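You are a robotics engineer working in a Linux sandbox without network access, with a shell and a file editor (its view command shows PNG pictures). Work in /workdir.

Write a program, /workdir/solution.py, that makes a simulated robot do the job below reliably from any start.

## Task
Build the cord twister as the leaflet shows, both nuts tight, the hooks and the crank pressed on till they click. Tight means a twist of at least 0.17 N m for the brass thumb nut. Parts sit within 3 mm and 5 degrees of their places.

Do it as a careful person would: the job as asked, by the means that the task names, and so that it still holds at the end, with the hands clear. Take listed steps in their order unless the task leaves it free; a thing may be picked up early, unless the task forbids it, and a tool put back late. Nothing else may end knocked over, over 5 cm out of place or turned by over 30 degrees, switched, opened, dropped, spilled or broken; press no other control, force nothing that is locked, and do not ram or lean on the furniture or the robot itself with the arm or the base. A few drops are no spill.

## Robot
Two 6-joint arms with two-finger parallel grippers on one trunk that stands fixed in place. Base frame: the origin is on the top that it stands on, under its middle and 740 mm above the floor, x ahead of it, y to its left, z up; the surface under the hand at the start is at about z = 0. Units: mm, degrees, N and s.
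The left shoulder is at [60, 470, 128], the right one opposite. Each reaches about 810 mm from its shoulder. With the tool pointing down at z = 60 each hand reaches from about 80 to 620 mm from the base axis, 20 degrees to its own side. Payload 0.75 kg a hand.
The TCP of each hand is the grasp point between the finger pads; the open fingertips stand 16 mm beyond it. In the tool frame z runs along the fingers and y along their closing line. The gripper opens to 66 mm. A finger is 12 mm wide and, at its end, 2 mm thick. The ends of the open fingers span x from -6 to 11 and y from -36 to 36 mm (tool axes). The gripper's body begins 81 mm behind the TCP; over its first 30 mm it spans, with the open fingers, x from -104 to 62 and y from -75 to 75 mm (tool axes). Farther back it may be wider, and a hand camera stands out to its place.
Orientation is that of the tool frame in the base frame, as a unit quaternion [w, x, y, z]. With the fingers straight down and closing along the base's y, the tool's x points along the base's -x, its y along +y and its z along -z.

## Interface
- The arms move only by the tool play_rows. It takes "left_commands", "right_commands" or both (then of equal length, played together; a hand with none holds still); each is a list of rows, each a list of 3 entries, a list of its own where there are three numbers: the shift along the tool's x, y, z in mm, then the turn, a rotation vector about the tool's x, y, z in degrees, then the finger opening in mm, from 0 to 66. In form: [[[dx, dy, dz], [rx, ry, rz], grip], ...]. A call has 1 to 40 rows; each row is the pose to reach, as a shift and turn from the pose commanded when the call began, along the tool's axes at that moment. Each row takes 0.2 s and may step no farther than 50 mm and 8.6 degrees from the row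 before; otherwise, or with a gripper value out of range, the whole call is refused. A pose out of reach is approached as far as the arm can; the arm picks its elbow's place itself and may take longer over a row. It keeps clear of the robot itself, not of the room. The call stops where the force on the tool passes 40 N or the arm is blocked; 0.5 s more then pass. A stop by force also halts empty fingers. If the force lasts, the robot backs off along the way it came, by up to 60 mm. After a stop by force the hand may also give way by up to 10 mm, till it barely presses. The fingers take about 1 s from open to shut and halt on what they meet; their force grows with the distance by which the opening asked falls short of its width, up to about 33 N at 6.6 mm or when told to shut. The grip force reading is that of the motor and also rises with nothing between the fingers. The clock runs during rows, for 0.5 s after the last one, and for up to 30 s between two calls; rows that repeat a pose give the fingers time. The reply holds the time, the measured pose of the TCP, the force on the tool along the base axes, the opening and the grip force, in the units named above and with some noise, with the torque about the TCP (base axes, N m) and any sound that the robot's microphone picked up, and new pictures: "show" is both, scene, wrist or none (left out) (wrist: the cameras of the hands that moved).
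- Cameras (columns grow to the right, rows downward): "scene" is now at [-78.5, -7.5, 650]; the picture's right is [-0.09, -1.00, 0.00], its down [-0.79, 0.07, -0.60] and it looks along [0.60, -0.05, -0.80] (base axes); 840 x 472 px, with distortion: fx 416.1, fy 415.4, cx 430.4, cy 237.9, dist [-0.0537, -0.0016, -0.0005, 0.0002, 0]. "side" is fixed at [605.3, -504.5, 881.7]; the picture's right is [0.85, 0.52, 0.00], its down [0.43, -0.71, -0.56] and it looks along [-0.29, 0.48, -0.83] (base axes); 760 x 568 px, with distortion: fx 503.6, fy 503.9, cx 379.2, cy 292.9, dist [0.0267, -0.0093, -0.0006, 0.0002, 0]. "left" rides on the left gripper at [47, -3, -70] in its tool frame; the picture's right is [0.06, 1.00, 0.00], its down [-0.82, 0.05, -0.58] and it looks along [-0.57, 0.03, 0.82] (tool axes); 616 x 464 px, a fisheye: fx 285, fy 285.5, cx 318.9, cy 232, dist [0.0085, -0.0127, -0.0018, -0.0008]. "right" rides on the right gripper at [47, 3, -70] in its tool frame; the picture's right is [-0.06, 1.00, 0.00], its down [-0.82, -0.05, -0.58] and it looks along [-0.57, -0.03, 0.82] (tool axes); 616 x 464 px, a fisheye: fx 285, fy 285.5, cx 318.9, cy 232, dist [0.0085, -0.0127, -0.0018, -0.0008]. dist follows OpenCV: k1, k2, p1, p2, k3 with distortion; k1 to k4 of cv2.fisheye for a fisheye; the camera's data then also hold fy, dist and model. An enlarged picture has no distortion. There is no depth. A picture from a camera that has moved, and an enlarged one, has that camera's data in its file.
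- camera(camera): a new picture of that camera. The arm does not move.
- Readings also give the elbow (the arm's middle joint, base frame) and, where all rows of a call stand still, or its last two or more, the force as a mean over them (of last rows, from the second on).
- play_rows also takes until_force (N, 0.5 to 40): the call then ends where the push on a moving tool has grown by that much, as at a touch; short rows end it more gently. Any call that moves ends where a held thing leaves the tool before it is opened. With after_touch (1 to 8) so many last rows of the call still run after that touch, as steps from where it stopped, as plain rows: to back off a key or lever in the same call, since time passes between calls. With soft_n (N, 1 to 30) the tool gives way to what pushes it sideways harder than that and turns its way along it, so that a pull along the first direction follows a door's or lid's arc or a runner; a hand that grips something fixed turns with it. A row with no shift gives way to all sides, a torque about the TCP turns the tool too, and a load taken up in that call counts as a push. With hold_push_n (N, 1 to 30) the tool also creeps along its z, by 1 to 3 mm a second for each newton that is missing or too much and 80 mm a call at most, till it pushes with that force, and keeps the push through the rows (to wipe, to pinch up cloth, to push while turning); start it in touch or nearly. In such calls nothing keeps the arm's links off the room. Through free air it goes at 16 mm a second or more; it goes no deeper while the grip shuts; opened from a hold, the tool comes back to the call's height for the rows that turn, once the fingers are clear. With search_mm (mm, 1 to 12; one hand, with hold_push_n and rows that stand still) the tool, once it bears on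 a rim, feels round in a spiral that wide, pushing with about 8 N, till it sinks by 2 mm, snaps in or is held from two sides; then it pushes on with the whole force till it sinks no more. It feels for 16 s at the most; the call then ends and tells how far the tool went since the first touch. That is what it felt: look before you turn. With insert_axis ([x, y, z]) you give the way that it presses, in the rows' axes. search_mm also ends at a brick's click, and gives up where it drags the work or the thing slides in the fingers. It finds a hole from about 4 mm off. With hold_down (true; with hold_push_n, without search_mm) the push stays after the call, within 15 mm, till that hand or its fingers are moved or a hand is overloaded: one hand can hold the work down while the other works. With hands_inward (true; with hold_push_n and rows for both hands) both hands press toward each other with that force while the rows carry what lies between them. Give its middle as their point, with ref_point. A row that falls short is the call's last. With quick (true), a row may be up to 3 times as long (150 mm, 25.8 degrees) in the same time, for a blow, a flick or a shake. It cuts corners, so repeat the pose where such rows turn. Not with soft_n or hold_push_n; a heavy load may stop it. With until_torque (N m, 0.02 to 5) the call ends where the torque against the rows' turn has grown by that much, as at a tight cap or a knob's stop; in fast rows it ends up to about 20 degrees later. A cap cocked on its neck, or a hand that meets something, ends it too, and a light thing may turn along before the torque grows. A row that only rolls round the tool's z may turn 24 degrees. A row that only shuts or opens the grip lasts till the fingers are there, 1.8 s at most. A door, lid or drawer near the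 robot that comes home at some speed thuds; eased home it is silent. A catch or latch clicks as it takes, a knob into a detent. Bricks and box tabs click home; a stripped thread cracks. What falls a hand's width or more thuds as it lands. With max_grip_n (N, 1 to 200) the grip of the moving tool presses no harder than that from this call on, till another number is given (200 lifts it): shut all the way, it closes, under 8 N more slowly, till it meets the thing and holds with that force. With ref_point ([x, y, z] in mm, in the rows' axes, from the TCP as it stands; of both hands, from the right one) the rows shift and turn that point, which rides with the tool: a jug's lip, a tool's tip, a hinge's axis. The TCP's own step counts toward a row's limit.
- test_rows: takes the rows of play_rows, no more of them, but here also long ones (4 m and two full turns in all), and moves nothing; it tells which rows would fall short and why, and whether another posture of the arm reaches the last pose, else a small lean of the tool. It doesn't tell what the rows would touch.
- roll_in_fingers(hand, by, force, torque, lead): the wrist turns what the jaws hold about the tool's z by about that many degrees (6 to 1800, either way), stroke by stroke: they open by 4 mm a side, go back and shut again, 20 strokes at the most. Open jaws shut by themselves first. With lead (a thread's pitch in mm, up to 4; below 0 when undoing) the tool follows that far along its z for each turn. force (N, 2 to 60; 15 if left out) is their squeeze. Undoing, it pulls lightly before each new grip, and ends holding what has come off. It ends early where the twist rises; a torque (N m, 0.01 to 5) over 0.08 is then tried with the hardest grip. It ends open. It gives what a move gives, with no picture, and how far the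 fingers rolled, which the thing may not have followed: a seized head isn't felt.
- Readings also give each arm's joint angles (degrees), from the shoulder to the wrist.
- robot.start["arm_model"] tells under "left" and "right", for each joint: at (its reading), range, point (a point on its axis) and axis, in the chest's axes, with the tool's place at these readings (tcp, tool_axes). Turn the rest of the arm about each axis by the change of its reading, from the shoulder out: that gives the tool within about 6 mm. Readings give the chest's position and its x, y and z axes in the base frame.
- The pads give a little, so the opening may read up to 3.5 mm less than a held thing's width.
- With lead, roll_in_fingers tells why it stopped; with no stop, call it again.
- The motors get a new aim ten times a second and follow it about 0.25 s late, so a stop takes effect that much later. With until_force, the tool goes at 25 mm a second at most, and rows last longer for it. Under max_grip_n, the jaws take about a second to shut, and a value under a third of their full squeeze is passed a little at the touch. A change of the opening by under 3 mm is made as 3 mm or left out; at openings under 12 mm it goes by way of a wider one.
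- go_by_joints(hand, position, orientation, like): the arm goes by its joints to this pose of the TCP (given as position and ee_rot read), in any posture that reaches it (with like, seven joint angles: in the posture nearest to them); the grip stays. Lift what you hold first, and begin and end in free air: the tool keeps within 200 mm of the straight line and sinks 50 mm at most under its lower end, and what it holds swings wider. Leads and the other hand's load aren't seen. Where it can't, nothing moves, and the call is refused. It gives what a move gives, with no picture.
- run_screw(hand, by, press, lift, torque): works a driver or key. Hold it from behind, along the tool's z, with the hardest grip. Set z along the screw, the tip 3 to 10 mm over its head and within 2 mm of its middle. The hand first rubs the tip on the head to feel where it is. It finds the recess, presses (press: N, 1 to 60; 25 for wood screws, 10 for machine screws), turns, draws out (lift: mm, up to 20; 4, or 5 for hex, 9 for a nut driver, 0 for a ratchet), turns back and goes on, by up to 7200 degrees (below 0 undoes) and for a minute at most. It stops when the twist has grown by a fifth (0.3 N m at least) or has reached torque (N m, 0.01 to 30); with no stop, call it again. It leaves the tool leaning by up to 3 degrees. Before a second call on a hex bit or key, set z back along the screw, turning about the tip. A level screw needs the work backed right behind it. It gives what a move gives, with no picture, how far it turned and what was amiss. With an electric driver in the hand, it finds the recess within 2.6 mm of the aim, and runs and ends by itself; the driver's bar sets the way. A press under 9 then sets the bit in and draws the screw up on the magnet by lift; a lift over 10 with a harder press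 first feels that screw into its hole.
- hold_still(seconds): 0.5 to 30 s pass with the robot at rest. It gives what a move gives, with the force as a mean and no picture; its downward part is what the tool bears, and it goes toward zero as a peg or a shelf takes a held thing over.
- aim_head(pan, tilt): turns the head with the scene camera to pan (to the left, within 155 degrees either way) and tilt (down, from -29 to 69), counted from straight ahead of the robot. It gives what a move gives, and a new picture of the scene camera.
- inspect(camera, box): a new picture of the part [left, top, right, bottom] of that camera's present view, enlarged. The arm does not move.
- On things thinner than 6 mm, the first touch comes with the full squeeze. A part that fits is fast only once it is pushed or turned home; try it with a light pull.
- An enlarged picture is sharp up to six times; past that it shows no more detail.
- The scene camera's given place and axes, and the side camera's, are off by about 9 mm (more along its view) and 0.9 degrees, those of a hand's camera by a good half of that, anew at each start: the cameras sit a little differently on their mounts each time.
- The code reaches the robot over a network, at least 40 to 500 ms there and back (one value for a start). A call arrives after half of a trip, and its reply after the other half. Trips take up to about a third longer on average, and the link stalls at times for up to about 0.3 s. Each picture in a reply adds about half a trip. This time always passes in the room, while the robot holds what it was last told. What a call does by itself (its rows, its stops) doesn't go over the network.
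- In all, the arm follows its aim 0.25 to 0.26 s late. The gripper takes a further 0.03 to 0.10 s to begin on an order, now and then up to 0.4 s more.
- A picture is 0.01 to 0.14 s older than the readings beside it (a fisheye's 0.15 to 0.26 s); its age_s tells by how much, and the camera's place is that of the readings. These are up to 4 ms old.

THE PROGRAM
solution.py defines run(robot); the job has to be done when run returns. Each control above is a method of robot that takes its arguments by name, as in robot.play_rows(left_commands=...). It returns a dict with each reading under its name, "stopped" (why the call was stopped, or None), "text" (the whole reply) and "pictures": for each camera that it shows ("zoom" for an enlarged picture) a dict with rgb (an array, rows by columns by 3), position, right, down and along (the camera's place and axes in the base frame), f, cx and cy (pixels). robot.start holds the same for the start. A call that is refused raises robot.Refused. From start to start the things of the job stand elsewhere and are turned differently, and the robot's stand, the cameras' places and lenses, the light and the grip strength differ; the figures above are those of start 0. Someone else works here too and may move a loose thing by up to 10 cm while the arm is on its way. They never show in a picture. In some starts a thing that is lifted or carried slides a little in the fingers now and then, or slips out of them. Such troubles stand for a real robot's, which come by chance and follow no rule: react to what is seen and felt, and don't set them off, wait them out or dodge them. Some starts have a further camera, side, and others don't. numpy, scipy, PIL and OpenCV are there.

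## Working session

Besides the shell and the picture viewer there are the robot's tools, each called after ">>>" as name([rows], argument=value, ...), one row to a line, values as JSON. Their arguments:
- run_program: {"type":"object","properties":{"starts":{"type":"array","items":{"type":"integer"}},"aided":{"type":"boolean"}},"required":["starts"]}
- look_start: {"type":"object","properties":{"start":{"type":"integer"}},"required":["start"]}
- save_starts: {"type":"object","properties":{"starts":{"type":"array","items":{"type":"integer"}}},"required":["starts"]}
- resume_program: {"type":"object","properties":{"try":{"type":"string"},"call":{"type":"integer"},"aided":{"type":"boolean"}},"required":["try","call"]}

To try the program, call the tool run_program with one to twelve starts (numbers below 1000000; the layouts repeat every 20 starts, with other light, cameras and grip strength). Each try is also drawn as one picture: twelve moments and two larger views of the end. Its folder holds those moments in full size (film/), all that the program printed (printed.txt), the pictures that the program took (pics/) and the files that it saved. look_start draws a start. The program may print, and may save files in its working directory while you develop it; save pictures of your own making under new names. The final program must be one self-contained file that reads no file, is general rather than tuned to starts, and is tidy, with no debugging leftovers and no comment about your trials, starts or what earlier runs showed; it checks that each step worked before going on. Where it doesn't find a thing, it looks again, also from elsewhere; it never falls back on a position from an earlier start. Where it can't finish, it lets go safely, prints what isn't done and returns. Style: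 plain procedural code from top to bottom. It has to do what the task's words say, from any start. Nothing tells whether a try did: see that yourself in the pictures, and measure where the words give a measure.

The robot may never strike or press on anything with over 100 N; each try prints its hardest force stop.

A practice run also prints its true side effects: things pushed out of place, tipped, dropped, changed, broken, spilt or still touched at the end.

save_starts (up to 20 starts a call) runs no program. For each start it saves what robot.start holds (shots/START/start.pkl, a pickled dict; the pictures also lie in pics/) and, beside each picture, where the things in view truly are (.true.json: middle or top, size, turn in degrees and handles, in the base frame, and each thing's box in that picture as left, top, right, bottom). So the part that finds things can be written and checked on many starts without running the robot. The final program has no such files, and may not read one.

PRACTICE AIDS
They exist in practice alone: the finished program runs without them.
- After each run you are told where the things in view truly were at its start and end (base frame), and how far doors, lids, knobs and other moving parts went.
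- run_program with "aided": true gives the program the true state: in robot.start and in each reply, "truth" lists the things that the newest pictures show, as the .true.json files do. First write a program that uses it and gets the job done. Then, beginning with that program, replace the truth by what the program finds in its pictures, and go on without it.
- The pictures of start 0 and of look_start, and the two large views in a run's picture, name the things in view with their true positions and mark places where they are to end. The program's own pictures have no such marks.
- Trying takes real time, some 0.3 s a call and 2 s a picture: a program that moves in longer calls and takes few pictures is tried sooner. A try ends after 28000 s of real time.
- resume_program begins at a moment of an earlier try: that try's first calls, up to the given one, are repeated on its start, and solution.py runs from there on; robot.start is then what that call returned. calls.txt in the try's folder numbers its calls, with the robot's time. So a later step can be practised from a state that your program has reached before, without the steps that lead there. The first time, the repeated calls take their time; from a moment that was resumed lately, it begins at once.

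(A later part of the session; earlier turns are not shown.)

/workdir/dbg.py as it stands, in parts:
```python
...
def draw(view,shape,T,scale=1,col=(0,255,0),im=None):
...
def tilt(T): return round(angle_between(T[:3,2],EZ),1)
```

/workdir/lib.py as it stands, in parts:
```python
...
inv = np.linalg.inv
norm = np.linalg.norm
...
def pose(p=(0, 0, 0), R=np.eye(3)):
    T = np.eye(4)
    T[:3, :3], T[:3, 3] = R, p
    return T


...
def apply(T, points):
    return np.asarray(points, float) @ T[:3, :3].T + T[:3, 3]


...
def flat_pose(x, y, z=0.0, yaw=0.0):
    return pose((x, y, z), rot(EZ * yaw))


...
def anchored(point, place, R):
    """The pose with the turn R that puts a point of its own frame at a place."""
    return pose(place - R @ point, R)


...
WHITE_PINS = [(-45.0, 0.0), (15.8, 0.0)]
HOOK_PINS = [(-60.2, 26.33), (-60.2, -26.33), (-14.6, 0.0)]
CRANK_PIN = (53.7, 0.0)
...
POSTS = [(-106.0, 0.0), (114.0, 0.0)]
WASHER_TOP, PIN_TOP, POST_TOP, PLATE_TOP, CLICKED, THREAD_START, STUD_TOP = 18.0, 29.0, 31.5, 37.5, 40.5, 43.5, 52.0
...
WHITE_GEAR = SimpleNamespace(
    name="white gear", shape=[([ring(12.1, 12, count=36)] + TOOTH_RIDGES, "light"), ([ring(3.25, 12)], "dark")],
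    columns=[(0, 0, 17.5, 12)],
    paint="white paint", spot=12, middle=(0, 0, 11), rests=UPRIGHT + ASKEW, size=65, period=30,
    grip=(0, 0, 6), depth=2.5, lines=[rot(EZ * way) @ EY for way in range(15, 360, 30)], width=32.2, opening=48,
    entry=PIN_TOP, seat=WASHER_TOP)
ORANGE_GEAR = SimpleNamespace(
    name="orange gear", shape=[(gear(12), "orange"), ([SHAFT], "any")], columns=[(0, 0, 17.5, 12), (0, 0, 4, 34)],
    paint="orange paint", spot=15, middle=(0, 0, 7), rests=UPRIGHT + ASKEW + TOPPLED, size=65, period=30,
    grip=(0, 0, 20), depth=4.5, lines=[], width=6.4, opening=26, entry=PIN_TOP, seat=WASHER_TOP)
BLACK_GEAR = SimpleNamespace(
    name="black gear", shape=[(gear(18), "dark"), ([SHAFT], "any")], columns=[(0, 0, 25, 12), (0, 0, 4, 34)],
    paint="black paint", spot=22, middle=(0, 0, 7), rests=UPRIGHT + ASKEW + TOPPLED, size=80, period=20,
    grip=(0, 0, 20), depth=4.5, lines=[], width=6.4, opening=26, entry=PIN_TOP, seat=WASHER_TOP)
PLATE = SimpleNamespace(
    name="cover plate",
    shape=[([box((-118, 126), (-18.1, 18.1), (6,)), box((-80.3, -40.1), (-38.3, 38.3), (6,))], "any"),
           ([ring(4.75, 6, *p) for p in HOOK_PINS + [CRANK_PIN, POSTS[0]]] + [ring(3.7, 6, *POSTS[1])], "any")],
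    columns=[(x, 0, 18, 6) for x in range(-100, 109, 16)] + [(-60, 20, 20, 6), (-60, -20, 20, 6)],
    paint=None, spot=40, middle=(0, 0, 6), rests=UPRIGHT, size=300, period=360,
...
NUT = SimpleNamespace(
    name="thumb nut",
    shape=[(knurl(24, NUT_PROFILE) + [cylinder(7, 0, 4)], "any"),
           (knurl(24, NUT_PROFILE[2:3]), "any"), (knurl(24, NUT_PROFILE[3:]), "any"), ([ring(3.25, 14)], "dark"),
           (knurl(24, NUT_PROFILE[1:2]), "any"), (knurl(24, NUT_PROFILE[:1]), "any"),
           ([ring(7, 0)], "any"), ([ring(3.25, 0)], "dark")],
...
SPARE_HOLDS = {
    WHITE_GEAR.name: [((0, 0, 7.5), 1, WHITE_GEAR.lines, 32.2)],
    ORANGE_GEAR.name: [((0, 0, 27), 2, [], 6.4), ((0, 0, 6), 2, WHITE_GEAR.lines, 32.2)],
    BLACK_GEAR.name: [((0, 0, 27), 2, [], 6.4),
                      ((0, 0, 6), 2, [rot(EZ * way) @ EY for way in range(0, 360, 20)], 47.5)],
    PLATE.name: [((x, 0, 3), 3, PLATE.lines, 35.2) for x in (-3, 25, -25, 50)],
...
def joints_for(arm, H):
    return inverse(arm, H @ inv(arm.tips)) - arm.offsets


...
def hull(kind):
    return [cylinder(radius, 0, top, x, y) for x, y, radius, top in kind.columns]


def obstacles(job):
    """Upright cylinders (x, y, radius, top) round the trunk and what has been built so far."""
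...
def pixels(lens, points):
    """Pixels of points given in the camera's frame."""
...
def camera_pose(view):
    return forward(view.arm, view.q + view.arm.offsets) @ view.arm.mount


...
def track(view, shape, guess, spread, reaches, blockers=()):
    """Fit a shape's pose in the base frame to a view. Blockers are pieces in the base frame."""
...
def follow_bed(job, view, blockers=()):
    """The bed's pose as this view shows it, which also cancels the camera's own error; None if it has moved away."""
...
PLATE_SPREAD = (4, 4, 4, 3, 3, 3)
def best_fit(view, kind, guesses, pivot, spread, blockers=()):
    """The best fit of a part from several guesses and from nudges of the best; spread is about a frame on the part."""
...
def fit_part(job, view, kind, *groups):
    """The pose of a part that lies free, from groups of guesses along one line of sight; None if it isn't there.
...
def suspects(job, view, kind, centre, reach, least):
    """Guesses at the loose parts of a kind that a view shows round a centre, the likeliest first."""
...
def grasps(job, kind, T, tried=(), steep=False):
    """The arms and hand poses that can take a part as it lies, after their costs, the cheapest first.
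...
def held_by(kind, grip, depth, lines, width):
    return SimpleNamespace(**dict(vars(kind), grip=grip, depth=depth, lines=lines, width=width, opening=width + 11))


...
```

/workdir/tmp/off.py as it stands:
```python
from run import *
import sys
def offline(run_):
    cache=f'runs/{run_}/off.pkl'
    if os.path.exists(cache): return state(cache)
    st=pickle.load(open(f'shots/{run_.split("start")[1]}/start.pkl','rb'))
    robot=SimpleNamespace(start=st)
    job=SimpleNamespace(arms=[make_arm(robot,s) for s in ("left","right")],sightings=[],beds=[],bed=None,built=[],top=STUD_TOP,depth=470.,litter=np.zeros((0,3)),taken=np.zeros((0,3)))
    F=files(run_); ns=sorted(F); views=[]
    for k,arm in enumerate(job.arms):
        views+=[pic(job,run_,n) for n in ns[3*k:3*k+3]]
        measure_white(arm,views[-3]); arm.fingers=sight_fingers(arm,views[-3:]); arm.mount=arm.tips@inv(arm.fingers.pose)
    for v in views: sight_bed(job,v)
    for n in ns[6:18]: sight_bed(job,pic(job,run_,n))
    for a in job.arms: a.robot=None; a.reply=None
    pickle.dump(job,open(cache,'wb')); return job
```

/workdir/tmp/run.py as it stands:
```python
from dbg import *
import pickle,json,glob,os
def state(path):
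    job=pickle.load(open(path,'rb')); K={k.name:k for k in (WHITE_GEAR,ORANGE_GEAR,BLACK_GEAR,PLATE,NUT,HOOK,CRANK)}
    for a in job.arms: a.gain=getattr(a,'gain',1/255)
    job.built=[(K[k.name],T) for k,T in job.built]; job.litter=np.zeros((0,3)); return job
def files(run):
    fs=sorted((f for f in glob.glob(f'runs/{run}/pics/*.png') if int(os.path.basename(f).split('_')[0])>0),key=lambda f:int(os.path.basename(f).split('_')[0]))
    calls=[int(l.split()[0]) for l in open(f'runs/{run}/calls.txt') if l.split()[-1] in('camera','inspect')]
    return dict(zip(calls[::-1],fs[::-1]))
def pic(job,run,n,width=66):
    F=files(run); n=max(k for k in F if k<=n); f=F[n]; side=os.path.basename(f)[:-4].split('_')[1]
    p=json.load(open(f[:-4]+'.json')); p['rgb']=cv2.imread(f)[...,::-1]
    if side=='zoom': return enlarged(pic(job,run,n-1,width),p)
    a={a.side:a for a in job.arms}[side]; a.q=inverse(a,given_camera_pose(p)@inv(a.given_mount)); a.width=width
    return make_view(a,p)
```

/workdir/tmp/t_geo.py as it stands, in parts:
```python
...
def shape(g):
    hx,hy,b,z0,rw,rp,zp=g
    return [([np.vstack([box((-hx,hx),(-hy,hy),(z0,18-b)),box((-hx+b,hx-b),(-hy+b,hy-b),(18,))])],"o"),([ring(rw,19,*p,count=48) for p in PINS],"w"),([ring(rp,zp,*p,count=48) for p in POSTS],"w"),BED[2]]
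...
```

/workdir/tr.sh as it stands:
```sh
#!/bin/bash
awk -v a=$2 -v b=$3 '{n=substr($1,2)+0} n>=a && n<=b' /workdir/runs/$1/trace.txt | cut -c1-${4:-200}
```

```bash
cd /workdir; cat > tmp/st2.py <<'EOF'
import glob,re,collections,numpy as np
np.set_printoptions(precision=1,suppress=True)
def vec(s): return np.array([float(x) for x in s.split()])
rows=[]
for f in sorted(glob.glob('runs/0[3-5]*/trace.txt')):
    if int(f[5:8])<33: continue
    L=open(f).read().split('\n'); kind=None; side=None; hov=None; cur=None
    for i,l in enumerate(L):
        m=re.search(r' find (.*?) (\[|None)',l) or re.search(r'fit_part (.*?) s\d',l)
        if m: kind=m.group(1)
        m=re.search(r'plan_way .*(left|right)',l)
        if m: side=m.group(1)
        m=re.search(r'load s.* turn \[.*?\] \[(.*?)\]',l)
        if m: last=vec(m.group(1))
        m=re.search(r'lower (\w+) off (\S+)',l)
        if m and 'last' in dir(): cur=dict(f=f[5:-10],kind=kind,hov=last,off=float(m.group(2)),P=[],side=side,i=l.split(']')[0],txt='',end='?')
        if 'first touch' in l and cur: cur['txt']=l.split('hand):')[-1][:30]
        m=re.search(r'press 5 \[(.*?)\]',l)
        if m and cur is not None:
            if not cur['P']: rows.append(cur)
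            cur['P'].append(vec(m.group(1)))
            nxt=[s for s in L[i+1:i+14] if re.search('put_on|====|lower|find|plan_way',s)]
            cur['end']='ok' if len(nxt)>1 and 'put_on True' in nxt[0] and '====' in nxt[1] and 'None' not in nxt[1] else 'again' if nxt and 'lower' in nxt[0] else 'LOST' if nxt and 'put_on True' in nxt[0] else 'false'
E={'white gear':29,'orange gear':29,'black gear':29}
for r in rows:
    sh=np.array([60,470 if r['side']=='left' else -470]); d=r['hov'][:2]-sh; R=np.linalg.norm(d); u=d/R; t=np.array([-u[1],u[0]])
    e=E.get(r['kind'],52); land=r['hov'][:2]-u*(128-(r['hov'][2]+e)/2)/R*(r['hov'][2]-e)
    r['D']=[np.array([(p[:2]-land)@u,(p[:2]-land)@t,p[2]]) for p in r['P']]; r['R']=R
for kind in ('thumb nut','hook','crank','orange gear','black gear','white gear','cover plate'):
    rs=[r for r in rows if r['kind']==kind]; e=E.get(kind,52)
    print('##',kind,len(rs),collections.Counter((len(r['P']),r['end']) for r in rs))
    one=np.array([r['D'][0] for r in rs if len(r['P'])==1]); print('  direct: mean',one.mean(0),'sd',one.std(0),'max',np.abs(one).max(0))
    rim=[r for r in rs if len(r['P'])==2 and r['P'][0][2]>e-2]
    if rim:
        A=np.array([r['D'][0] for r in rim]); B=np.array([r['D'][1] for r in rim if r['end']=='ok'])
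        print('  on rim',len(rim),'slide',A.mean(0),A.std(0),'found at',B.mean(0),B.std(0),'slides',np.sort(np.linalg.norm(A[:,:2],axis=1)))
    for r in rs:
        if r['end']!='ok' or np.linalg.norm(r['D'][-1][:2])>4.5: print('   ',r['f'],r['i'],'R%.0f'%r['R'],'off',r['off'],*r['D'],r['end'],r['txt'])
EOF
python3 tmp/st2.py 2>&1 | cut -c1-330 | head -150
```

```text
## thumb nut 190 Counter({(1, 'ok'): 142, (2, 'ok'): 36, (2, 'again'): 8, (2, 'LOST'): 2, (1, 'LOST'): 1, (2, 'false'): 1})
  direct: mean [ 0.4  0.3 44.3] sd [0.7 0.5 1. ] max [ 4.1  2.1 48.4]
  on rim 42 slide [ 3.3 -0.1 52.7] [1.3 0.5 0.9] found at [ 0.1  0.2 44.1] [1.1 0.7 1. ] slides [0.8 0.8 1.5 1.5 1.9 2.1 2.2 2.3 2.4 2.5 2.5 2.6 2.6 2.6 2.7 2.8 2.9 3.
 3.  3.1 3.1 3.1 3.2 3.3 3.5 3.5 3.7 3.9 3.9 4.  4.1 4.4 4.5 4.6 4.6 4.6
 4.8 5.1 5.3 5.4 5.5 6.3]
    033_start32 [562 2328 R714 off 7.0 [ 0.8  0.1 53. ] [ 6.  -0.8 47. ] again  it sank and bears again, or i
    033_start32 [585 2474 R715 off 3.7 [ 5.  -0.4 46.8] [ 9.4 -1.2 42.9] again  it sank and bears again, or i
    033_start32 [616 2709 R715 off 1.0 [ 4.1 -1.5 45.2] LOST 
    034_start41 [719 3776 R551 off 4.1 [ 4.1 -0.4 52.7] [ 9.9 -1.3 44.3] false  it sank and bears again, or i
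    044_start85 [440 686 R415 off 4.6 [ 4.3 -0.6 53.3] [ 0.5 -8.9 53.2] again [442 719]       >> play_rows t
    044_start85 [458 757 R416 off 4.4 [ 3.9 -0.7 53. ] [ 11.7 -10.8  38. ] again  it sank and bears again, or i
    045_start88 [434 868 R499 off 3.5 [ 3.9 -0.4 52.6] [-0.5 -2.7 52.5] again [436 926]       >> play_rows t
    052_start101 [569 1026 R551 off 3.7 [ 2.4  0.2 52.4] [ 6.3  1.  42.6] LOST  it sank and bears again, or i
    052_start49 [449 683 R403 off 4.1 [ 2.9  0.2 53.3] [ 6.6 -9.7 49.8] again [451 722]       >> play_rows t
    052_start49 [469 759 R402 off 3.0 [ 3.1 -0.1 52.8] [ 9.4  8.1 47.6] again  it sank and bears again, or i
    052_start49 [490 818 R403 off 2.8 [ 6.2 -1.  52. ] [12.6  4.6 45.8] again  it sank and bears again, or i
    058_start202 [589 1076 R421 off 3.0 [ 3.  -0.8 50.9] [ 1.6 -0.5 44. ] LOST  it sank and bears again, or i
## hook 271 Counter({(1, 'ok'): 200, (2, 'ok'): 65, (2, 'again'): 3, (2, 'LOST'): 2, (2, 'false'): 1})
  direct: mean [ 1.4  0.3 42.7] sd [0.6 0.4 0.9] max [ 4.6  1.3 47.5]
  on rim 67 slide [ 2.2 -0.1 52.3] [1.2 0.7 1.9] found at [ 0.6  0.  42.2] [0.8 0.6 0.7] slides [0.4 0.5 0.7 0.8 0.9 1.  1.  1.  1.1 1.1 1.1 1.2 1.3 1.4 1.4 1.4 1.5 1.5
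 1.5 1.6 1.7 1.7 1.7 1.7 1.8 1.8 1.8 1.8 1.9 1.9 1.9 2.  2.  2.  2.1 2.2
 2.2 2.3 2.4 2.4 2.5 2.5 2.5 2.6 2.7 2.7 2.8 2.9 2.9 3.  3.  3.  3.  3.2
 3.3 3.3 3.3 3.3 3.4 3.5 3.5 3.7 4.1 4.4 4.4 5.9 6.2]
    033_start22 [898 4678 R559 off -0.0 [ 4.  -0.3 48.9] [ 3.2  1.3 48.8] LOST [900 4800]       >> play_rows 
    033_start32 [992 4761 R615 off 5.5 [ 5.8 -1.1 55. ] [ 6.9 -0.8 54.8] again [994 4890]       >> play_rows 
    033_start34 [789 3700 R578 off -0.1 [ 4.6  0.6 41.5] ok 
    051_start53 [1158 2245 R567 off 9.0 [ 2.7 -0.2 58.2] [ 4.7  0.3 57.1] again [1160 2291]       >> play_rows
    051_start53 [1221 2702 R565 off 7.7 [ 2.5  0.6 56.9] [ 3.8 -2.  55.5] again [1223 2749]       >> play_rows
    051_start53 [1256 2941 R565 off 6.1 [ 1.5 -3.8 55.2] [ 5.  -3.4 52.8] false [1258 2988]       >> play_rows
    051_start53 [1317 3083 R565 off 12.4 [ 3.3  0.1 61.8] [ 0.9  2.3 61.5] LOST [1319 3120]       >> play_rows
## crank 88 Counter({(1, 'ok'): 61, (2, 'ok'): 23, (2, 'false'): 2, (2, 'again'): 1, (2, 'LOST'): 1})
  direct: mean [ 1.4  0.4 42.3] sd [0.8 0.9 1.8] max [ 3.6  2.2 48.2]
  on rim 24 slide [ 2.7  0.5 52. ] [1.1 0.9 2.2] found at [ 0.5 -0.1 41.4] [1.3 1.5 1.2] slides [1.4 1.5 1.8 1.9 2.  2.2 2.2 2.3 2.3 2.3 2.4 2.5 2.5 2.8 2.8 2.9 3.1 3.4
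 3.5 3.6 4.  4.4 4.5 6.5]
    038_start75 [960 1805 R559 off 8.7 [ 2.2  0.3 58.4] [ 6.1 17.6 52.9] false [962 1828]       >> play_rows 
    045_start84 [1007 2269 R469 off 1.8 [ 6.5  0.2 52.6] [ 8.5  5.1 49.2] false [1009 2325]       >> play_rows
    045_start95 [959 2217 R558 off 9.4 [ 2.3  0.9 59.5] [ 7.4 11.1 57.1] again [961 2253]       >> play_rows 
    051_start57 [1469 2947 R511 off 1.2 [ 2.3  0.5 50.8] [ 0.7 -5.8 43. ] LOST  it sank and bears again, or i
## orange gear 290 Counter({(1, 'ok'): 254, (2, 'ok'): 22, (2, 'again'): 13, (1, 'LOST'): 1})
  direct: mean [ 0.5  0.2 19.9] sd [0.9 0.5 0.5] max [ 6.1  2.4 21.9]
  on rim 29 slide [ 2.6 -0.2 30. ] [1.4 1.3 1. ] found at [-0.1  0.1 19.9] [1.3 1.  0.9] slides [0.9 1.4 1.5 1.8 2.  2.  2.1 2.1 2.5 2.6 2.7 2.7 2.7 3.1 3.2 3.3 3.4 3.5
 3.5 3.7 3.7 3.7 3.9 4.  4.1 4.2 4.3 5.3 5.9]
    033_start31 [284 1023 R598 off 3.0 [-0.1  2.7 29. ] [-0.   5.4 26.2] again  it sank and bears again, or i
    033_start37 [212 726 R463 off 1.3 [ 4.5  1.1 20.3] ok 
    033_start37 [254 890 R421 off -3.3 [ 6.1  2.1 20.6] ok 
    034_start38 [567 3298 R534 off 8.4 [ 2.5  0.1 32.2] [-0.2 -0.5 25.8] again  it sank and bears again, or i
    034_start38 [584 3436 R534 off -1.2 [ 0.1  0.5 26.5] [ 2.7  0.8 24.4] again [586 3545]       >> play_rows 
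    038_start78 [279 380 R481 off 2.5 [ 2.   0.7 29.6] [ 2.2  3.6 24.6] again  it sank and bears again, or i
    044_start89 [203 333 R525 off 3.8 [ 5.1 -1.1 29.6] [ 2.4  1.3 22.2] again  it sank and bears again, or i
    044_start89 [223 382 R528 off 4.3 [ 3.5 -0.5 29.5] [ 5.9 -0.5 28.9] again [225 418]       >> play_rows t
    044_start89 [244 468 R528 off 4.7 [ 1.9 -1.8 29.6] [ 0.2 -4.4 29. ] again [246 502]       >> play_rows t
    044_start89 [261 542 R527 off 6.4 [ 5.9 -0.9 31.1] [ 9.4 -3.7 30.1] again [263 576]       >> play_rows t
    044_start97 [277 465 R527 off 5.6 [ 4.  -1.3 29.9] [ 3.4  0.  24.9] again  it sank and bears again, or i
    044_start98 [202 293 R448 off 1.8 [ 2.6  0.6 28.3] [ 2.3  0.8 23.1] again  it sank and bears again, or i
    051_start40 [540 1045 R533 off 0.5 [-0.1  0.6 19.7] LOST 
    051_start43 [338 478 R518 off 5.1 [ 3.3  0.7 31.5] [ 9.   2.8 29.6] again [340 509]       >> play_rows t
    051_start50 [259 346 R472 off 3.7 [ 1.9  1.8 29.9] [-4.   2.8 25.4] again [261 374]       >> play_rows t
    058_start231 [274 427 R498 off 2.7 [ 1.8  0.7 28.6] [ 2.   1.1 24.4] again  it sank and bears again, or i
## black gear 92 Counter({(1, 'ok'): 79, (2, 'ok'): 12, (2, 'again'): 1})
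  direct: mean [ 0.8  0.2 19.3] sd [0.7 0.4 0.6] max [ 3.2  1.5 21.3]
  on rim 8 slide [ 2.1  0.1 28.6] [0.8 0.6 0.6] found at [ 1.4  0.1 19.4] [0.5 0.5 0.8] slides [1.  1.7 2.  2.2 2.6 2.6 2.9 3. ]
    038_start73 [341 498 R473 off 1.6 [ 0.7  0.2 23.5] [-0.3  0.3 23.4] again [343 538]       >> play_rows t
## white gear 194 Counter({(2, 'ok'): 95, (1, 'ok'): 91, (2, 'again'): 6, (2, 'false'): 1, (2, 'LOST'): 1})
  direct: mean [ 1.   0.2 18.5] sd [0.9 0.6 1.1] max [ 3.6  2.5 21. ]
  on rim 49 slide [ 2.1  0.  28.4] [1.2 0.5 1.7] found at [ 1.   0.1 18.2] [0.9 0.6 1. ] slides [0.  0.2 0.2 0.3 0.4 0.5 0.9 1.  1.  1.2 1.3 1.4 1.5 1.6 1.7 1.8 1.9 1.9
 1.9 2.  2.1 2.1 2.1 2.1 2.1 2.1 2.1 2.1 2.2 2.2 2.3 2.3 2.3 2.4 2.4 2.6
 2.7 2.7 2.7 2.8 2.8 2.9 3.2 3.2 4.2 4.6 4.7 4.8 5. ]
    034_start38 [183 900 R589 off 8.0 [ 1.7 -2.1 35.1] [ 5.5 -0.6 35.6] again [185 1048]       >> play_rows 
    034_start38 [212 1276 R590 off 6.7 [ 0.8 -0.7 33.3] [-1.6 -0.3 33.2] again [214 1405]       >> play_rows 
    034_start38 [229 1532 R589 off 6.4 [ 1.8 -0.7 34. ] [-0.3  0.4 26.5] again  it sank and bears again, or i
    034_start38 [244 1651 R589 off 1.8 [ 2.   0.6 27.9] [ 1.9  0.9 24.5] false  it sank and bears again, or i
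    034_start38 [286 1888 R587 off 0.7 [ 2.3  0.4 24.8] [ 3.   0.7 24.1] again  it sank and bears again, or i
    034_start38 [301 2026 R587 off -0.2 [ 2.   1.  24.1] [ 1.6  0.7 23.7] LOST [303 2153]       >> play_rows 
    038_start79 [149 231 R531 off 3.3 [ 2.2  0.7 28.9] [ 2.8  0.7 26.1] again  it sank and bears again, or i
    045_start99 [114 184 R574 off 3.9 [ 2.3 -0.  27.9] [ 2.5 -0.5 22.5] again  it sank and bears again, or i
## cover plate 111 Counter({(1, 'ok'): 57, (2, 'ok'): 37, (1, 'LOST'): 10, (2, 'LOST'): 6, (2, 'again'): 1})
  direct: mean [ 1.3 -0.  33. ] sd [0.5 0.4 1.3] max [ 2.4  1.2 35.7]
  on rim 9 slide [ 2.6 -0.2 52.2] [1.2 0.6 0.9] found at [ 0.8 -0.5 31.5] [0.8 0.8 0.8] slides [1.2 1.7 1.9 2.3 2.3 2.4 3.1 3.6 5.3]
    033_start33 [358 1335 R569 off 2.1 [ 1.9 -1.  31.9] LOST 
    033_start33 [385 1432 R569 off -0.2 [ 0.4  0.4 31.7] LOST 
    033_start33 [422 1564 R570 off 0.7 [ 0.4 -0.7 40.8] [ 0.8 -0.8 31.5] LOST  it sank and bears again, or i
    038_start73 [402 700 R570 off 1.0 [ 1.   0.6 31.7] LOST 
    038_start77 [485 694 R484 off 1.0 [ 2.2 -0.4 37.1] [ 0.8  1.2 31.3] LOST [487 744]       >> play_rows t
    044_start97 [476 874 R484 off -2.2 [ 1.8  0.  33. ] LOST 
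    044_start97 [505 926 R483 off -1.0 [ 2.2 -0.7 38.7] [ 1.   0.9 32.3] LOST [507 974]       >> play_rows t
    044_start97 [536 1021 R484 off -2.6 [ 2.1 -0.2 33.4] LOST 
    044_start97 [588 1118 R483 off -1.7 [ 2.4  0.5 33. ] LOST 
    044_start98 [373 574 R545 off -2.8 [ 1.5 -0.2 32.5] LOST 
    044_start98 [401 616 R545 off 0.7 [ 1.6 -0.5 40.2] [-1.3 -0.1 31.9] LOST [403 670]       >> play_rows t
    044_start98 [430 718 R545 off 0.3 [ 0.7  0.1 39. ] [-2.1  0.4 37.4] again [432 771]       >> play_rows t
    045_start90 [372 669 R509 off -2.1 [ 0.9  0.6 34.4] LOST 
    052_start49 [381 559 R483 off -0.9 [ 1.5  0.5 34. ] LOST 
    058_start202 [389 616 R544 off 3.1 [ 1.5 -0.6 36.6] [ 2.1  1.4 30.2] LOST [391 677]       >> play_rows t
    058_start202 [421 737 R543 off -0.1 [ 2.  -0.2 35. ] LOST 
    058_start202 [449 784 R543 off 3.1 [ 1.5 -0.8 40.8] [-0.2 -1.1 30.7] LOST [451 840]       >> play_rows t
```

```bash
cd /workdir && ./tr.sh 044_start97 474 490 210; echo; ./tr.sh 052_start49 379 394 210; echo;  ./tr.sh 058_start202 389 402 210; echo; ./tr.sh 045_start90 370 384 210; echo; ./tr.sh 058_start202 589 603 210; echo; ./tr.sh 052_start101 569 584 210
```

```text
[476 874]   lower True off -2.2
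[477 881]   press 5 [278.8 -38.1  33. ] t1 h17 F[-0.7  1.4 10.1] 
[477 881]  put_on True
[479 884]  lift True 10.8 right empty lag [-0.2  1.8  0.8  0.  -0.9  0.2]
[482 888]  fit_part cover plate s0.88 n202 [279.8 -39.2  37.2] t1 h16 | err [ 1.6 -1.1  6.2] true t0 y17.0
[482 888]  plan_way 3.5 right yaw196 pitch-0 q[64. 31. 79. -2. 70. 50.]

[381 559]   lower True off -0.9
[382 565]   press 5 [258.3 -29.7  34. ] t1 h30 F[ 0.  -1.2  4.2] 
[382 565]  put_on True
[384 567]  lift True 14.9 right empty lag [ 0.2  1.2  1.  -0.  -0.7 -0.1]
[387 571]  fit_part cover plate s0.86 n205 [259.3 -29.9  36.6] t1 h30 | err [ 0.7 -1.   5.6] true t0 y30.0
[387 571]  plan_way 3.9 right yaw210 pitch-0 q[64. 30. 81.  3. 70. 35.]

[389 616]   lower False off 3.1
[390 625]   press 5 [278.9  28.5  36.6] t1 h-105 F[-2.  -2.   4.2] 
[391 677]       >> play_rows the right tool went since the first touch: [-2.3, 0.6, -1.8]
[391 677]   press 5 [277.3  29.9  30.2] t2 h-106 F[ -4.3 -22.1   7.4] 
[391 677]  put_on True
[393 686]  lift True 10.4 right empty lag [ 0.8  1.7  0.7  0.4 -1.3 -0.4]
[396 690]     >> lag right [ 70.  37.  39.  -2. 100.  -4.] [ 1.8  1.1  1.2  0.7 -1.  -0.7]
[396 691]  fit_part cover plate s0.93 n209 [276.4  26.7  35.8] t0 h-105 | err [ 1.3 -3.2  4.8] true t0 y-105.0
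[396 692]  plan_way 0.5 right yaw255 pitch-0 q[ 68.  45.  55.  -3.  80. -12.]
[400 695]       >> lag right [ 70.  43.  51.  -2.  84. -13.] [ 1.8 -0.7  0.1  0.9 -0.3 -0.4]

[372 669]   lower True off -2.1
[373 678]   press 5 [283.7 -13.8  34.4] t1 h-35 F[ 1.1 -1.5  2.8] 
[373 678]  put_on True
[375 680]  lift True 13.0 right empty lag [ 0.1  1.6  0.6  0.  -0.5  0. ]
[378 688]  fit_part cover plate s0.65 n171 [285.2 -15.3  39. ] t17 h-34 | err [ 5.1 -4.4  7.6] true t0 y-36.0
[378 688]  plan_way 7.2 left yaw145 pitch0 q[ 71.  47.  53. -15.  86. -33.]

[589 1076]   lower False off 3.0
[590 1081]   press 5 [306.9 127.9  50.9] t1 h64 F[ 1.5 -2.8  8. ] 
[591 1088]       >> play_rows the left tool went since the first touch: [-0.9, 1.2, -7.0] / stopped in row 10 (left hand): it sank and bears again, or is held from two sides; the commanded pose is now the measu
[591 1088]   press 5 [306.3 129.2  44. ] t1 h64 F[-0.2 -1.   3.6] 
[591 1088]  put_on True
[593 1090]  lift True 20.5 left empty lag [ 0.   0.8  0.8 -0.  -0.3 -0.1]
[597 1094]  fit_part thumb nut s0.56 n160 [306.4 131.6  50.1] t9 h65 | err [2.3 1.  7. ] true t0 y-130.0
[597 1095]  plan_way 7.1 left yaw162 pitch-0 q[ 54.  18.  97.  -0.  66. -35.]

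[569 1026]   lower False off 3.7
[570 1031]   press 5 [375.2 -16.3  52.4] t1 h31 F[4.4 6.8 5.1] 
[571 1044]       >> play_rows the right tool went since the first touch: [1.4, 3.1, -9.7] / stopped in row 10 (right hand): it sank and bears again, or is held from two sides; the commanded pose is now the meas
[571 1044]   press 5 [376.7 -12.7  42.6] t3 h31 F[3.2 5.1 2.8] 
[571 1044]  put_on True
[573 1049]  lift True 21.9 right empty lag [-0.   0.7  0.3  0.  -0.1 -0.2]
[576 1051]  bed s0.99 n200 [ 1.1  0.7 -0.3 -0.  -0.  -0.1]
[577 1055]  fit_part thumb nut s0.41 n110 [379.5 -15.3  51.1] t27 h70 | err [  0.4 -10.1   8.4] true t90 y156.0
[581 1063]  fit_part thumb nut s0.37 n80 [377.9 -11.5  41.5] t11 h30 | err [ 1.5 -7.7 -0.6] true t90 y156.0
```

```bash
cd /workdir && cat > tmp/p3.py <<'EOF'
from off import *
import lib
ims=[]
for R,n,T in (('052_start49',387,flat_pose(258.3,-29.7,34,30)),('058_start202',396,flat_pose(277.3,29.9,30.2,-106)),('044_start97',482,flat_pose(278.8,-38.1,33,17)),('045_start90',378,flat_pose(283.7,-13.8,34.4,-35))):
    if not glob.glob(f'runs/{R}/pics/*.png'): print('no pics',R); continue
    job=state(f'runs/{R}/s6.pkl'); v=pic(job,R,n,46)
    b=follow_bed(job,v,[apply(T,p) for p in hull(PLATE)])
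    pieces=[apply(job.bed@T_,p) for o,T_ in job.built for p in hull(o)]
    bl=[p for p in pieces if p[:,2].max()>43]
    f=best_fit(v,PLATE,[T],pose(PLATE.middle),PLATE_SPREAD,bl)
    S=b@flat_pose(0,0,POST_TOP,0)
    g=track(v,PLATE.shape,S,(1,1,.3,.2,.2,.5),(4,3,2,1.5,1),bl)
    print(R,'cam',camera_pose(v)[:3,3],'free',(inv(b)@f.pose)[:3,3],tilt(inv(b)@f.pose),f.support,f.score,'| seated',(inv(b)@g.pose)[:3,3],g.support,g.score)
    for P in (f.pose,g.pose):
        im=draw(v,PLATE.shape,P,3); c=pixels(v.lens,apply(inv(camera_pose(v))@P,(0,0,6)))*3
        x,y=int(np.clip(c[0]-450,0,im.shape[1]-900)),int(np.clip(c[1]-450,0,im.shape[0]-900)); ims.append(im[y:y+900,x:x+900])
cv2.imwrite('tmp/m.png',np.vstack([np.hstack(ims[k:k+2]) for k in (0,2)]))
EOF
./py tmp/p3.py
```

```text
052_start49 cam [229.6  -88.67 280.65] free [ 1.31  0.33 36.32] 1.8 0.865546218487395 133.77034 | seated [ 0.83  1.03 31.88] 0.8614718614718615 128.70784
058_start202 cam [237.16 -21.86 272.61] free [ 1.14 -1.4  35.05] 0.3 0.9419642857142857 139.29509 | seated [-0.64 -0.98 31.85] 0.9128440366972477 129.84056
044_start97 cam [250.79 -95.79 272.64] free [ 1.41  0.14 37.15] 1.2 0.8947368421052632 135.05725 | seated [ 0.57  1.21 31.87] 0.8616071428571429 125.79999
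045_start90 cam [253.71 -73.05 282.19] free [-0.21  0.57 39.4 ] 15.0 0.6461538461538462 85.49232 | seated [-0.18  0.3  31.6 ] 0.42292490118577075 29.03921
```

View /workdir/tmp/m.png

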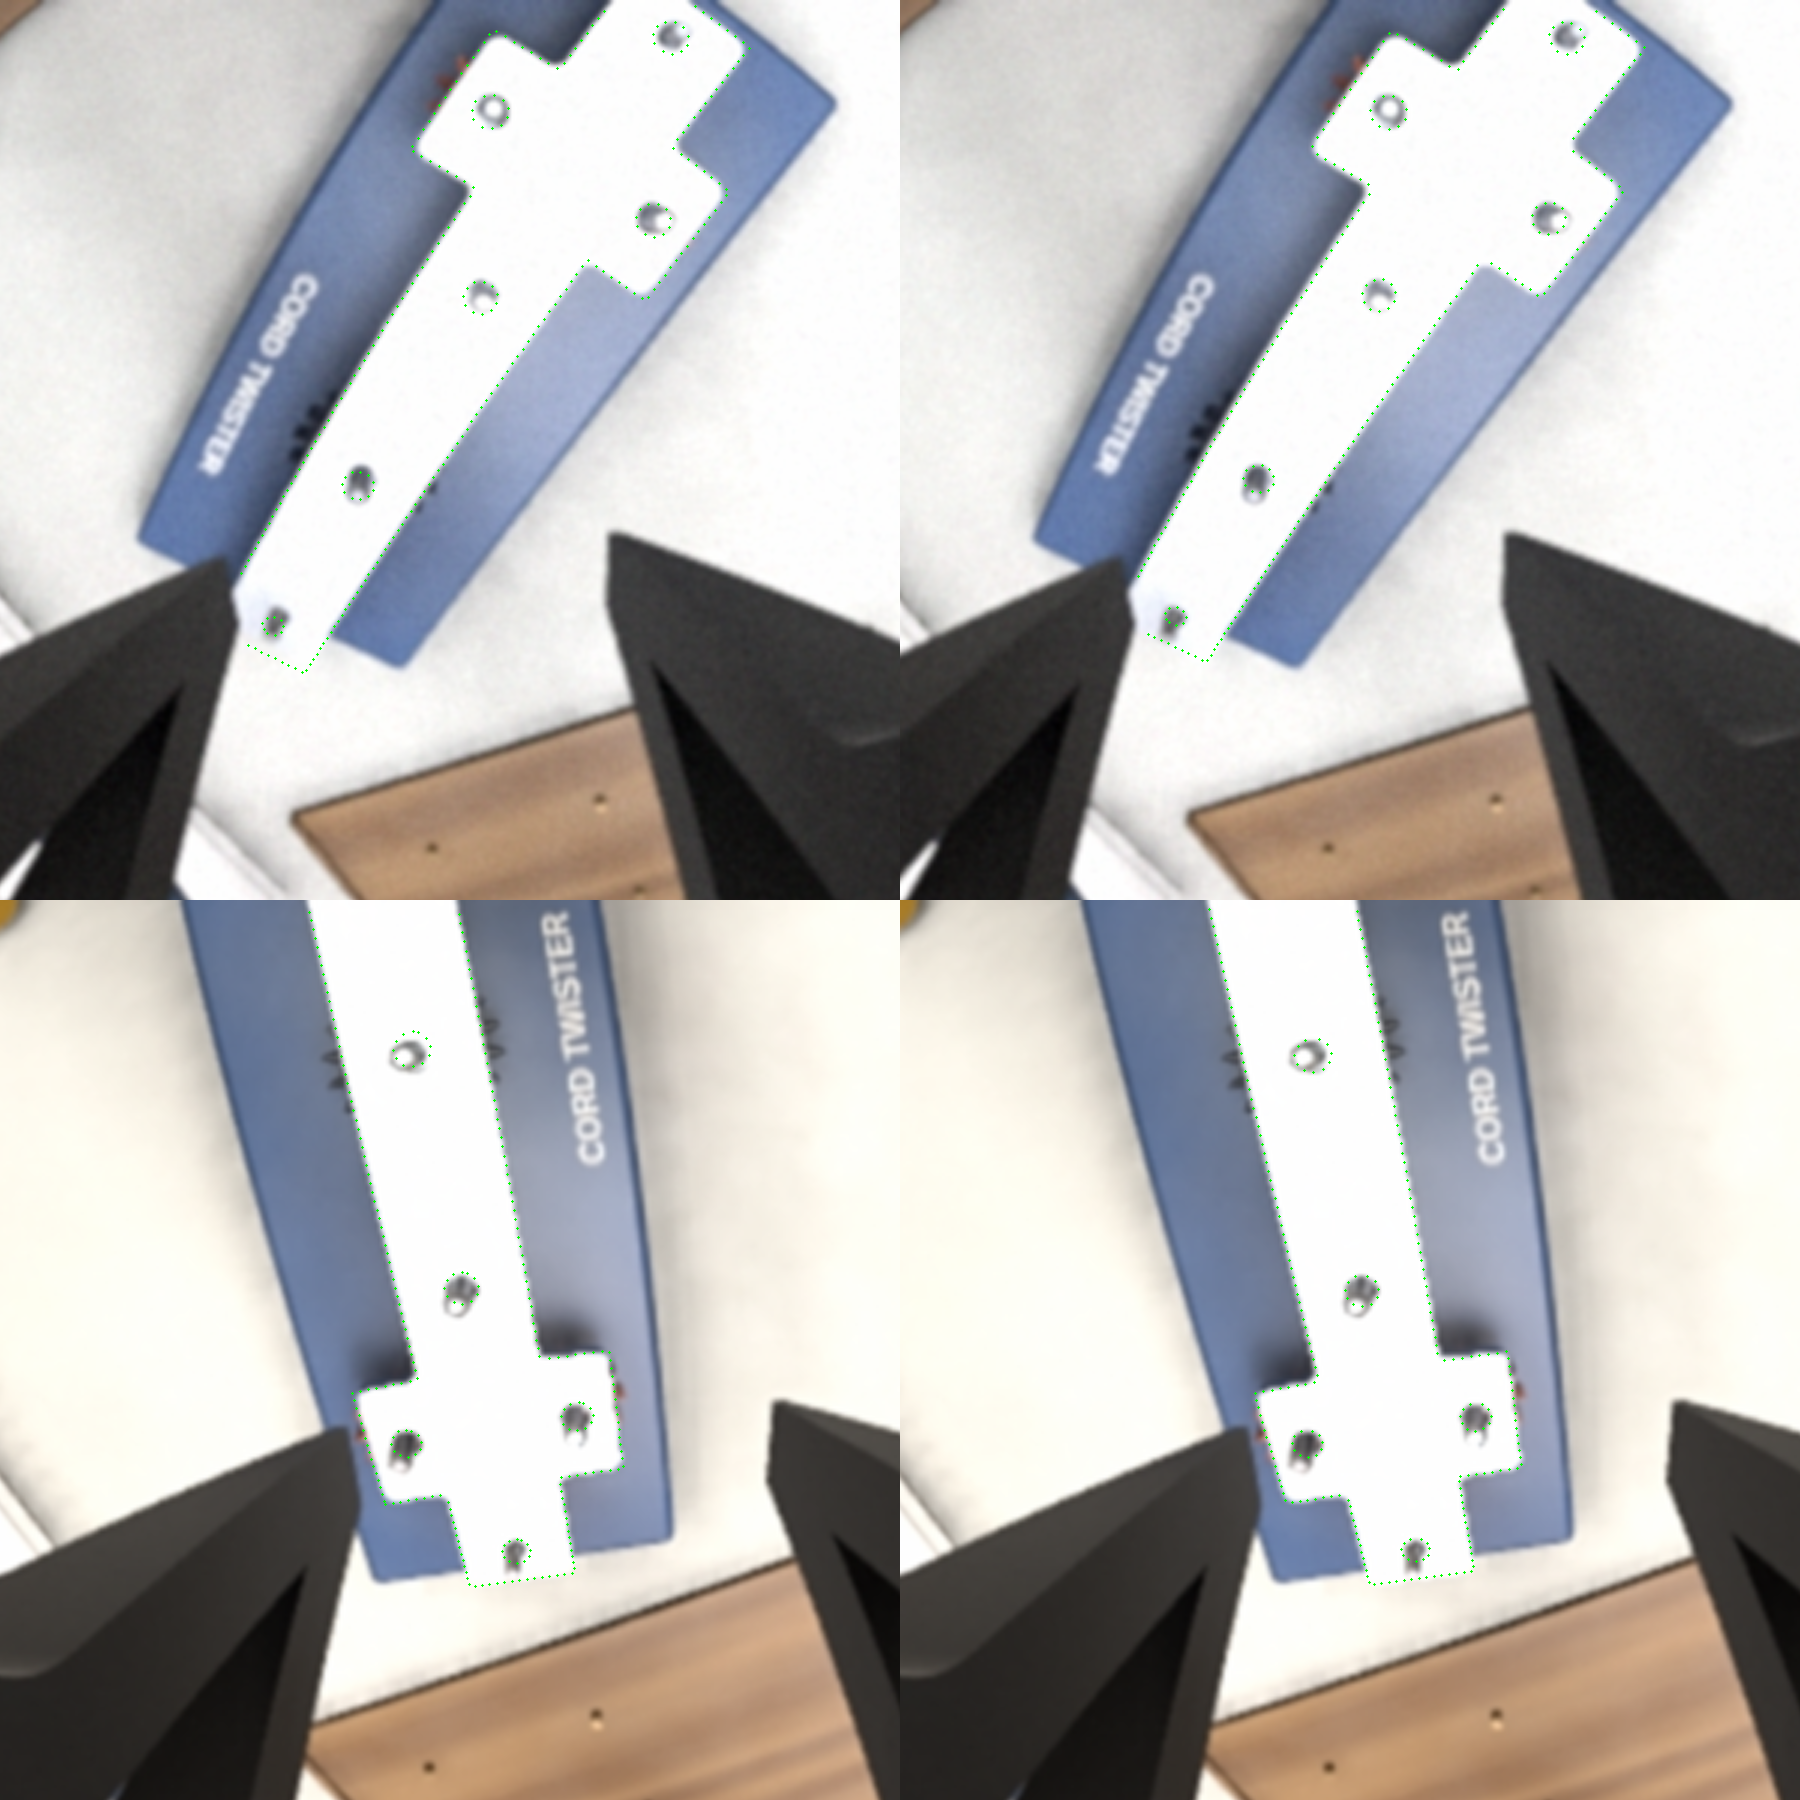

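```bash
cd /workdir && cat > tmp/p4.py <<'EOF'
from off import *
import lib
R='060_start5001'; job=offline(R)
job.built=[(k,flat_pose(*p,k.seat,0)) for k,ps in ((WHITE_GEAR,WHITE_PINS),(ORANGE_GEAR,HOOK_PINS),(BLACK_GEAR,[CRANK_PIN]),(PLATE,[(0,0)])) for p in ps]+[(NUT,flat_pose(*POSTS[0],PLATE_TOP,0))]
arm=job.arms[1]; job.bed=flat_pose(373.3,94.6,0,-89.1); job.top=58
v=pic(job,R,579,34); z=pic(job,R,580,34); lib.closer=lambda *a:z
point=np.array([403,9,29.]); eye=camera_pose(v)[:3,3]
g=suspects(job,v,NUT,point,65,.2); p=apply(g[0],NUT.middle); print(p)
places=[eye+(p-eye)*(eye[2]-h)/(eye[2]-p[2]) for h in (p[2],28,40,52)]
T=fit_part(job,v,NUT,*([anchored(NUT.middle,q,Rr) for Rr in NUT.rests] for q in places)); print('examine',apply(T,(0,0,7)),T[:3,2])
v=pic(job,R,583,34); z=pic(job,R,584,34)
T=fit_part(job,v,NUT,[T]); print('recheck',apply(T,(0,0,7)),T[:3,2], 'in bed',apply(inv(job.bed)@T,(0,0,7)))
pickle.dump((job,T),open('tmp/j5001.pkl','wb'))
cols=obstacles(job)
for hold in [NUT]+[held_by(NUT,*h) for h in SPARE_HOLDS[NUT.name]]+[held_by(NUT,(0,0,5),2,[],22.7),held_by(NUT,(0,0,3),3,[],22.7)]:
    G=grasps(job,hold,T,steep=True); print(hold.grip,len(G),[(round(c,1),a.side,joints_for(a,g).round()) for c,a,g in G[:3]])
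EOF
./py tmp/p4.py; cat tmp/mc2.py; cat tmp/mc2.txt | tail -30
```

```text
[406.75  15.25  13.  ]
examine [403.67   8.65  25.52] [-1.   -0.04 -0.  ]
recheck [404.12   8.97  25.12] [-1.   -0.04 -0.  ] in bed [86.1  29.47 25.12]
(0, 0, 9) 0 []
(0, 0, 10) 0 []
(0, 0, 7) 0 []
(0, 0, 5) 14 [(np.float64(20.7), 'left', array([ 52.,  54.,  39.,   1.,  88., -56.])), (np.float64(21.9), 'left', array([ 53.,  53.,  42.,   1.,  86., 123.])), (np.float64(23.4), 'right', array([57., 45., 57., -6., 63., 57.]))]
(0, 0, 3) 19 [(np.float64(18.3), 'left', array([ 55.,  48.,  52.,  -8.,  76., -61.])), (np.float64(18.7), 'right', array([ 58.,  53.,  43., -10.,  77.,  58.])), (np.float64(20.9), 'left', array([ 52.,  55.,  38.,   1.,  88., -56.]))]
from run import *
import lib,time,sys
rng=np.random.default_rng(int(sys.argv[1])); N=int(sys.argv[2]); which=sys.argv[3].split(',')
job=state('runs/045_start99/s13.pkl'); built=job.built; job.taken=np.zeros((0,3))
beds=[state(f).bed for f in sorted(glob.glob('runs/036_*/s0.pkl')+glob.glob('runs/038_*/s0.pkl'))]
lib.free_spots=lambda job,arm:[p for p in (np.array([x,y*arm.sign,3.]) for x,y in((200,130),(290,300),(330,230),(220,260))) if not (np.abs(apply(inv(job.bed),p)[:2])<(190,120)).all()]
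CASES={'nutU':(NUT,7,np.eye(3)),'nutD':(NUT,7,rot(EX*180)),'nutL':(NUT,7,rot(EY*90)),'hook':(HOOK,10,rot(EY*90)),'crank':(CRANK,12,rot(EX*90)),
 'white':(WHITE_GEAR,1,np.eye(3)),'orU':(ORANGE_GEAR,3,np.eye(3)),'orT':(ORANGE_GEAR,3,rot(EY*123)),'blU':(BLACK_GEAR,5,np.eye(3))}
def collides(P,n):
    x,y,z=P.T
    if ((abs(x)<129.6)&(abs(y)<57.5)&(z<16.9)).any(): return True
    cyl=[(*p,8,31.5) for p in POSTS]+[(*p,3.5,29) for p in PINS]
    for k,T in built[:n]:
        if k is PLATE:
            if ((z>31.5)&(z<37.5)&(((x>-118)&(x<126)&(abs(y)<18.1))|((x>-80.3)&(x<-40.1)&(abs(y)<38.3)))).any(): return True
            if ((((x>-114)&(x<122)&(abs(y)<14))|((x>-76)&(x<-44)&(abs(y)<34)))).any(): return True
        else: cyl+=[(*apply(T,[a,b,0])[:2],r,T[2,3]+t) for a,b,r,t in k.columns]
    return any(((np.hypot(x-a,y-b)<r)&(z<t)).any() for a,b,r,t in cyl)
def draw_case(name):
    kind,n,R0=CASES[name]
    pts=np.vstack([p for ps,_ in kind.shape for p in ps]) if kind is not WHITE_GEAR else cylinder(17.5,0,12)
    pts=np.vstack([pts,(pts+kind.middle)/2,[kind.middle]])
    while True:
        R=rot(EZ*rng.uniform(0,360))@R0
        p=np.array([rng.uniform(-150,150),rng.uniform(-80,80),0]); on=abs(p[0])<126 and abs(p[1])<54
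        L=anchored(kind.middle,p,R); L=shifted(L,EZ*((17 if on else 0)-apply(L,pts)[:,2].min()))
        if not collides(apply(L,pts),n): return kind,n,L,p,on
if __name__=='__main__':
  for name in which:
    res=[]
    for it in range(N):
        kind,n,L,p,on=draw_case(name); job.bed=beds[rng.integers(len(beds))]; job.built=built[:n]
        T=job.bed@L; job.depth=max(490,apply(T,kind.middle)[0]+15)
        holds=[kind]+[held_by(kind,*h) for h in SPARE_HOLDS[kind.name]]
        g=[grasps(job,h,T,steep=True) for h in holds]; c=[o[0][0] if o else np.inf for o in g]
        res.append((on,min(c),c))
        if not np.isfinite(min(c)): print('   none',name,p[:2].round(),round(heading(L[:,2])),T[:2,3].round())
    for on in (True,False):
        r=[x for x in res if x[0]==on]
        if r: print(name,'on bed' if on else 'beside',len(r),'no grasp',sum(not np.isfinite(x[1]) for x in r),'per hold',np.isfinite([x[2] for x in r]).sum(0),'median cost',np.median([x[1] for x in r]).round(1),flush=True)
[ 368.  110. -167.] 1 2 0 1 1 0 15 6r/l0,sp160 1/l0,sp310 22/l0 12/l0 11/l0 18r/l0
[ 363.   27. -146.] 2 1 0 1 1 1 4 8/l0,sp310 0/l0,sp310 15/l0 11/l0 11/l0 14/l0
[370.  44. 102.] 2 1 1 2 2 0 3 3/l0,sp310 6r/l0,sp310 10/l0 11/l4 10/l0 21r/l0
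[269. -33. 155.] 3 3 1 1 1 2 2 1/l0,sp310 3/l0,sp210 21r/l0 10/l0 24r/l0 10/l0
[343.  37. -50.] 1 1 3 1 1 0 3 4/l0,sp310 0/l0,sp310 21r/l0 13/l0 11/l0 10/l0
[260.   2. 128.] 2 6 1 1 0 0 1 0/l0,sp310 2/l0,sp310 10/l0 20r/l0 21r/l0 15/l0
[ 390.  -12. -124.] 2 4 2 0 2 2 3 6/l0,sp310 0/l0,sp310 16/l8 11/l0 21r/l4 10/l0
[299.  97.   8.] 2 1 1 1 3 0 8 0/l0,sp310 8/l0,sp310 11/l0 21/l0 11/l0 25r/l0
[320.  14.  -5.] 2 1 1 1 1 0 1 0/l0,sp310 3/l8,sp310 20r/l0 21r/l0 10/l0 29r/l0
[358.  49. -33.] 2 2 1 1 0 0 46r 4/l0,sp310 2/l8,sp310 23r/l0 10/l0 24r/l0 18r/l0
[ 306.   21. -125.] 2 1 2 0 1 0 2 6/l0,sp310 0/l0,sp310 14/l0 11/l0 21r/l0 29r/l0
[325.  46. -12.] 2 8 0 1 1 0 2 0/l0,sp310 4/l4,sp310 13/l0 21/l0 18r/l0 20r/l0
[355.  86.  48.] 3 2 1 0 1 0 5 0/l0,sp310 9/l0,sp310 11/l0 8/l0 16/l0 21r/l0
[306.  75.  50.] 3 2 1 2 1 1 2 0/l0,sp310 6r/l0,sp310 22r/l0 8/l0 26r/l0 10/l0
[ 323.   98. -113.] 2 1 1 2 1 0 10r 8r/l0,sp310 0/l0,sp310 24r/l0 20r/l0 21r/l0 19r/l0
[280.  15. -75.] 1 1 1 1 0 0 2 4/l0,sp310 0/l0,sp310 20r/l0 11/l0 8/l0 26r/l0
[361.  99.  77.] 1 3 1 0 1 1 10r 1/l0,sp310 6r/l0,sp310 25r/l0 11/l0 13/l0 22r/l0
[ 331.   15. -168.] 2 2 1 2 1 0 2 4/l0,sp310 0/l0,sp310 13/l4 11/l0 22/l0 10/l0
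[353.   7.  71.] 2 2 2 2 1 0 1 0/l0,sp310 6/l0,sp310 10/l0 21r/l0 10/l0 25r/l0
[ 328.  104. -172.] 1 2 0 1 1 0 16 7/l0,sp150 5/l0,sp310 11/l0 19r/l0 22r/l0 28r/l0
[257.  53. 116.] 2 6 3 1 1 0 1 0/l0,sp310 4/l0,sp310 10/l0 20r/l0 20r/l0 10/l0
[274.  71.  55.] 4 2 1 0 3 0 2 0/l0,sp310 12/l0,sp310 18r/l0 11/l0 12/l0 10/l0
[265.  67. -96.] 7 1 1 2 0 0 5 7/l0,sp310 0/l0,sp310 20r/l0 11/l0 18r/l0 18r/l0
[328.  26.  64.] 1 2 2 0 1 2 0 0/l0,sp310 7/l0,sp310 10/l0 12/l0 11/l0 11/l0
[274.  49.  44.] 1 2 2 2 1 0 1 1/l0,sp310 8/l0,sp310 23r/l0 22r/l0 11/l0 20r/l0
[347. -46. 131.] 9 1 7 7 1 0 2 0/l0,sp310 4/l0,sp310 21/l0 21r/l0 20r/l0 11/l0
[309.  99. -61.] 1 1 3 1 0 0 5 12/l0,sp310 0/l0,sp310 12/l0 21/l0 19r/l0 22r/l0
[283. -45. 123.] 6 1 5 5 1 0 1 0/l0,sp310 0/l0,sp310 21r/l0 22r/l0 10/l0 21r/l0
[269. -68.  80.] 7 1 6 5 2 1 0 3/l0,sp310 0/l0,sp310 9/l0 21/l0 9/l0 21r/l0
[ 266.   82. -127.] 2 1 0 0 3 0 4 12/l0,sp310 3/l0,sp310 11/l0 9/l0 9/l0 10/l0
```

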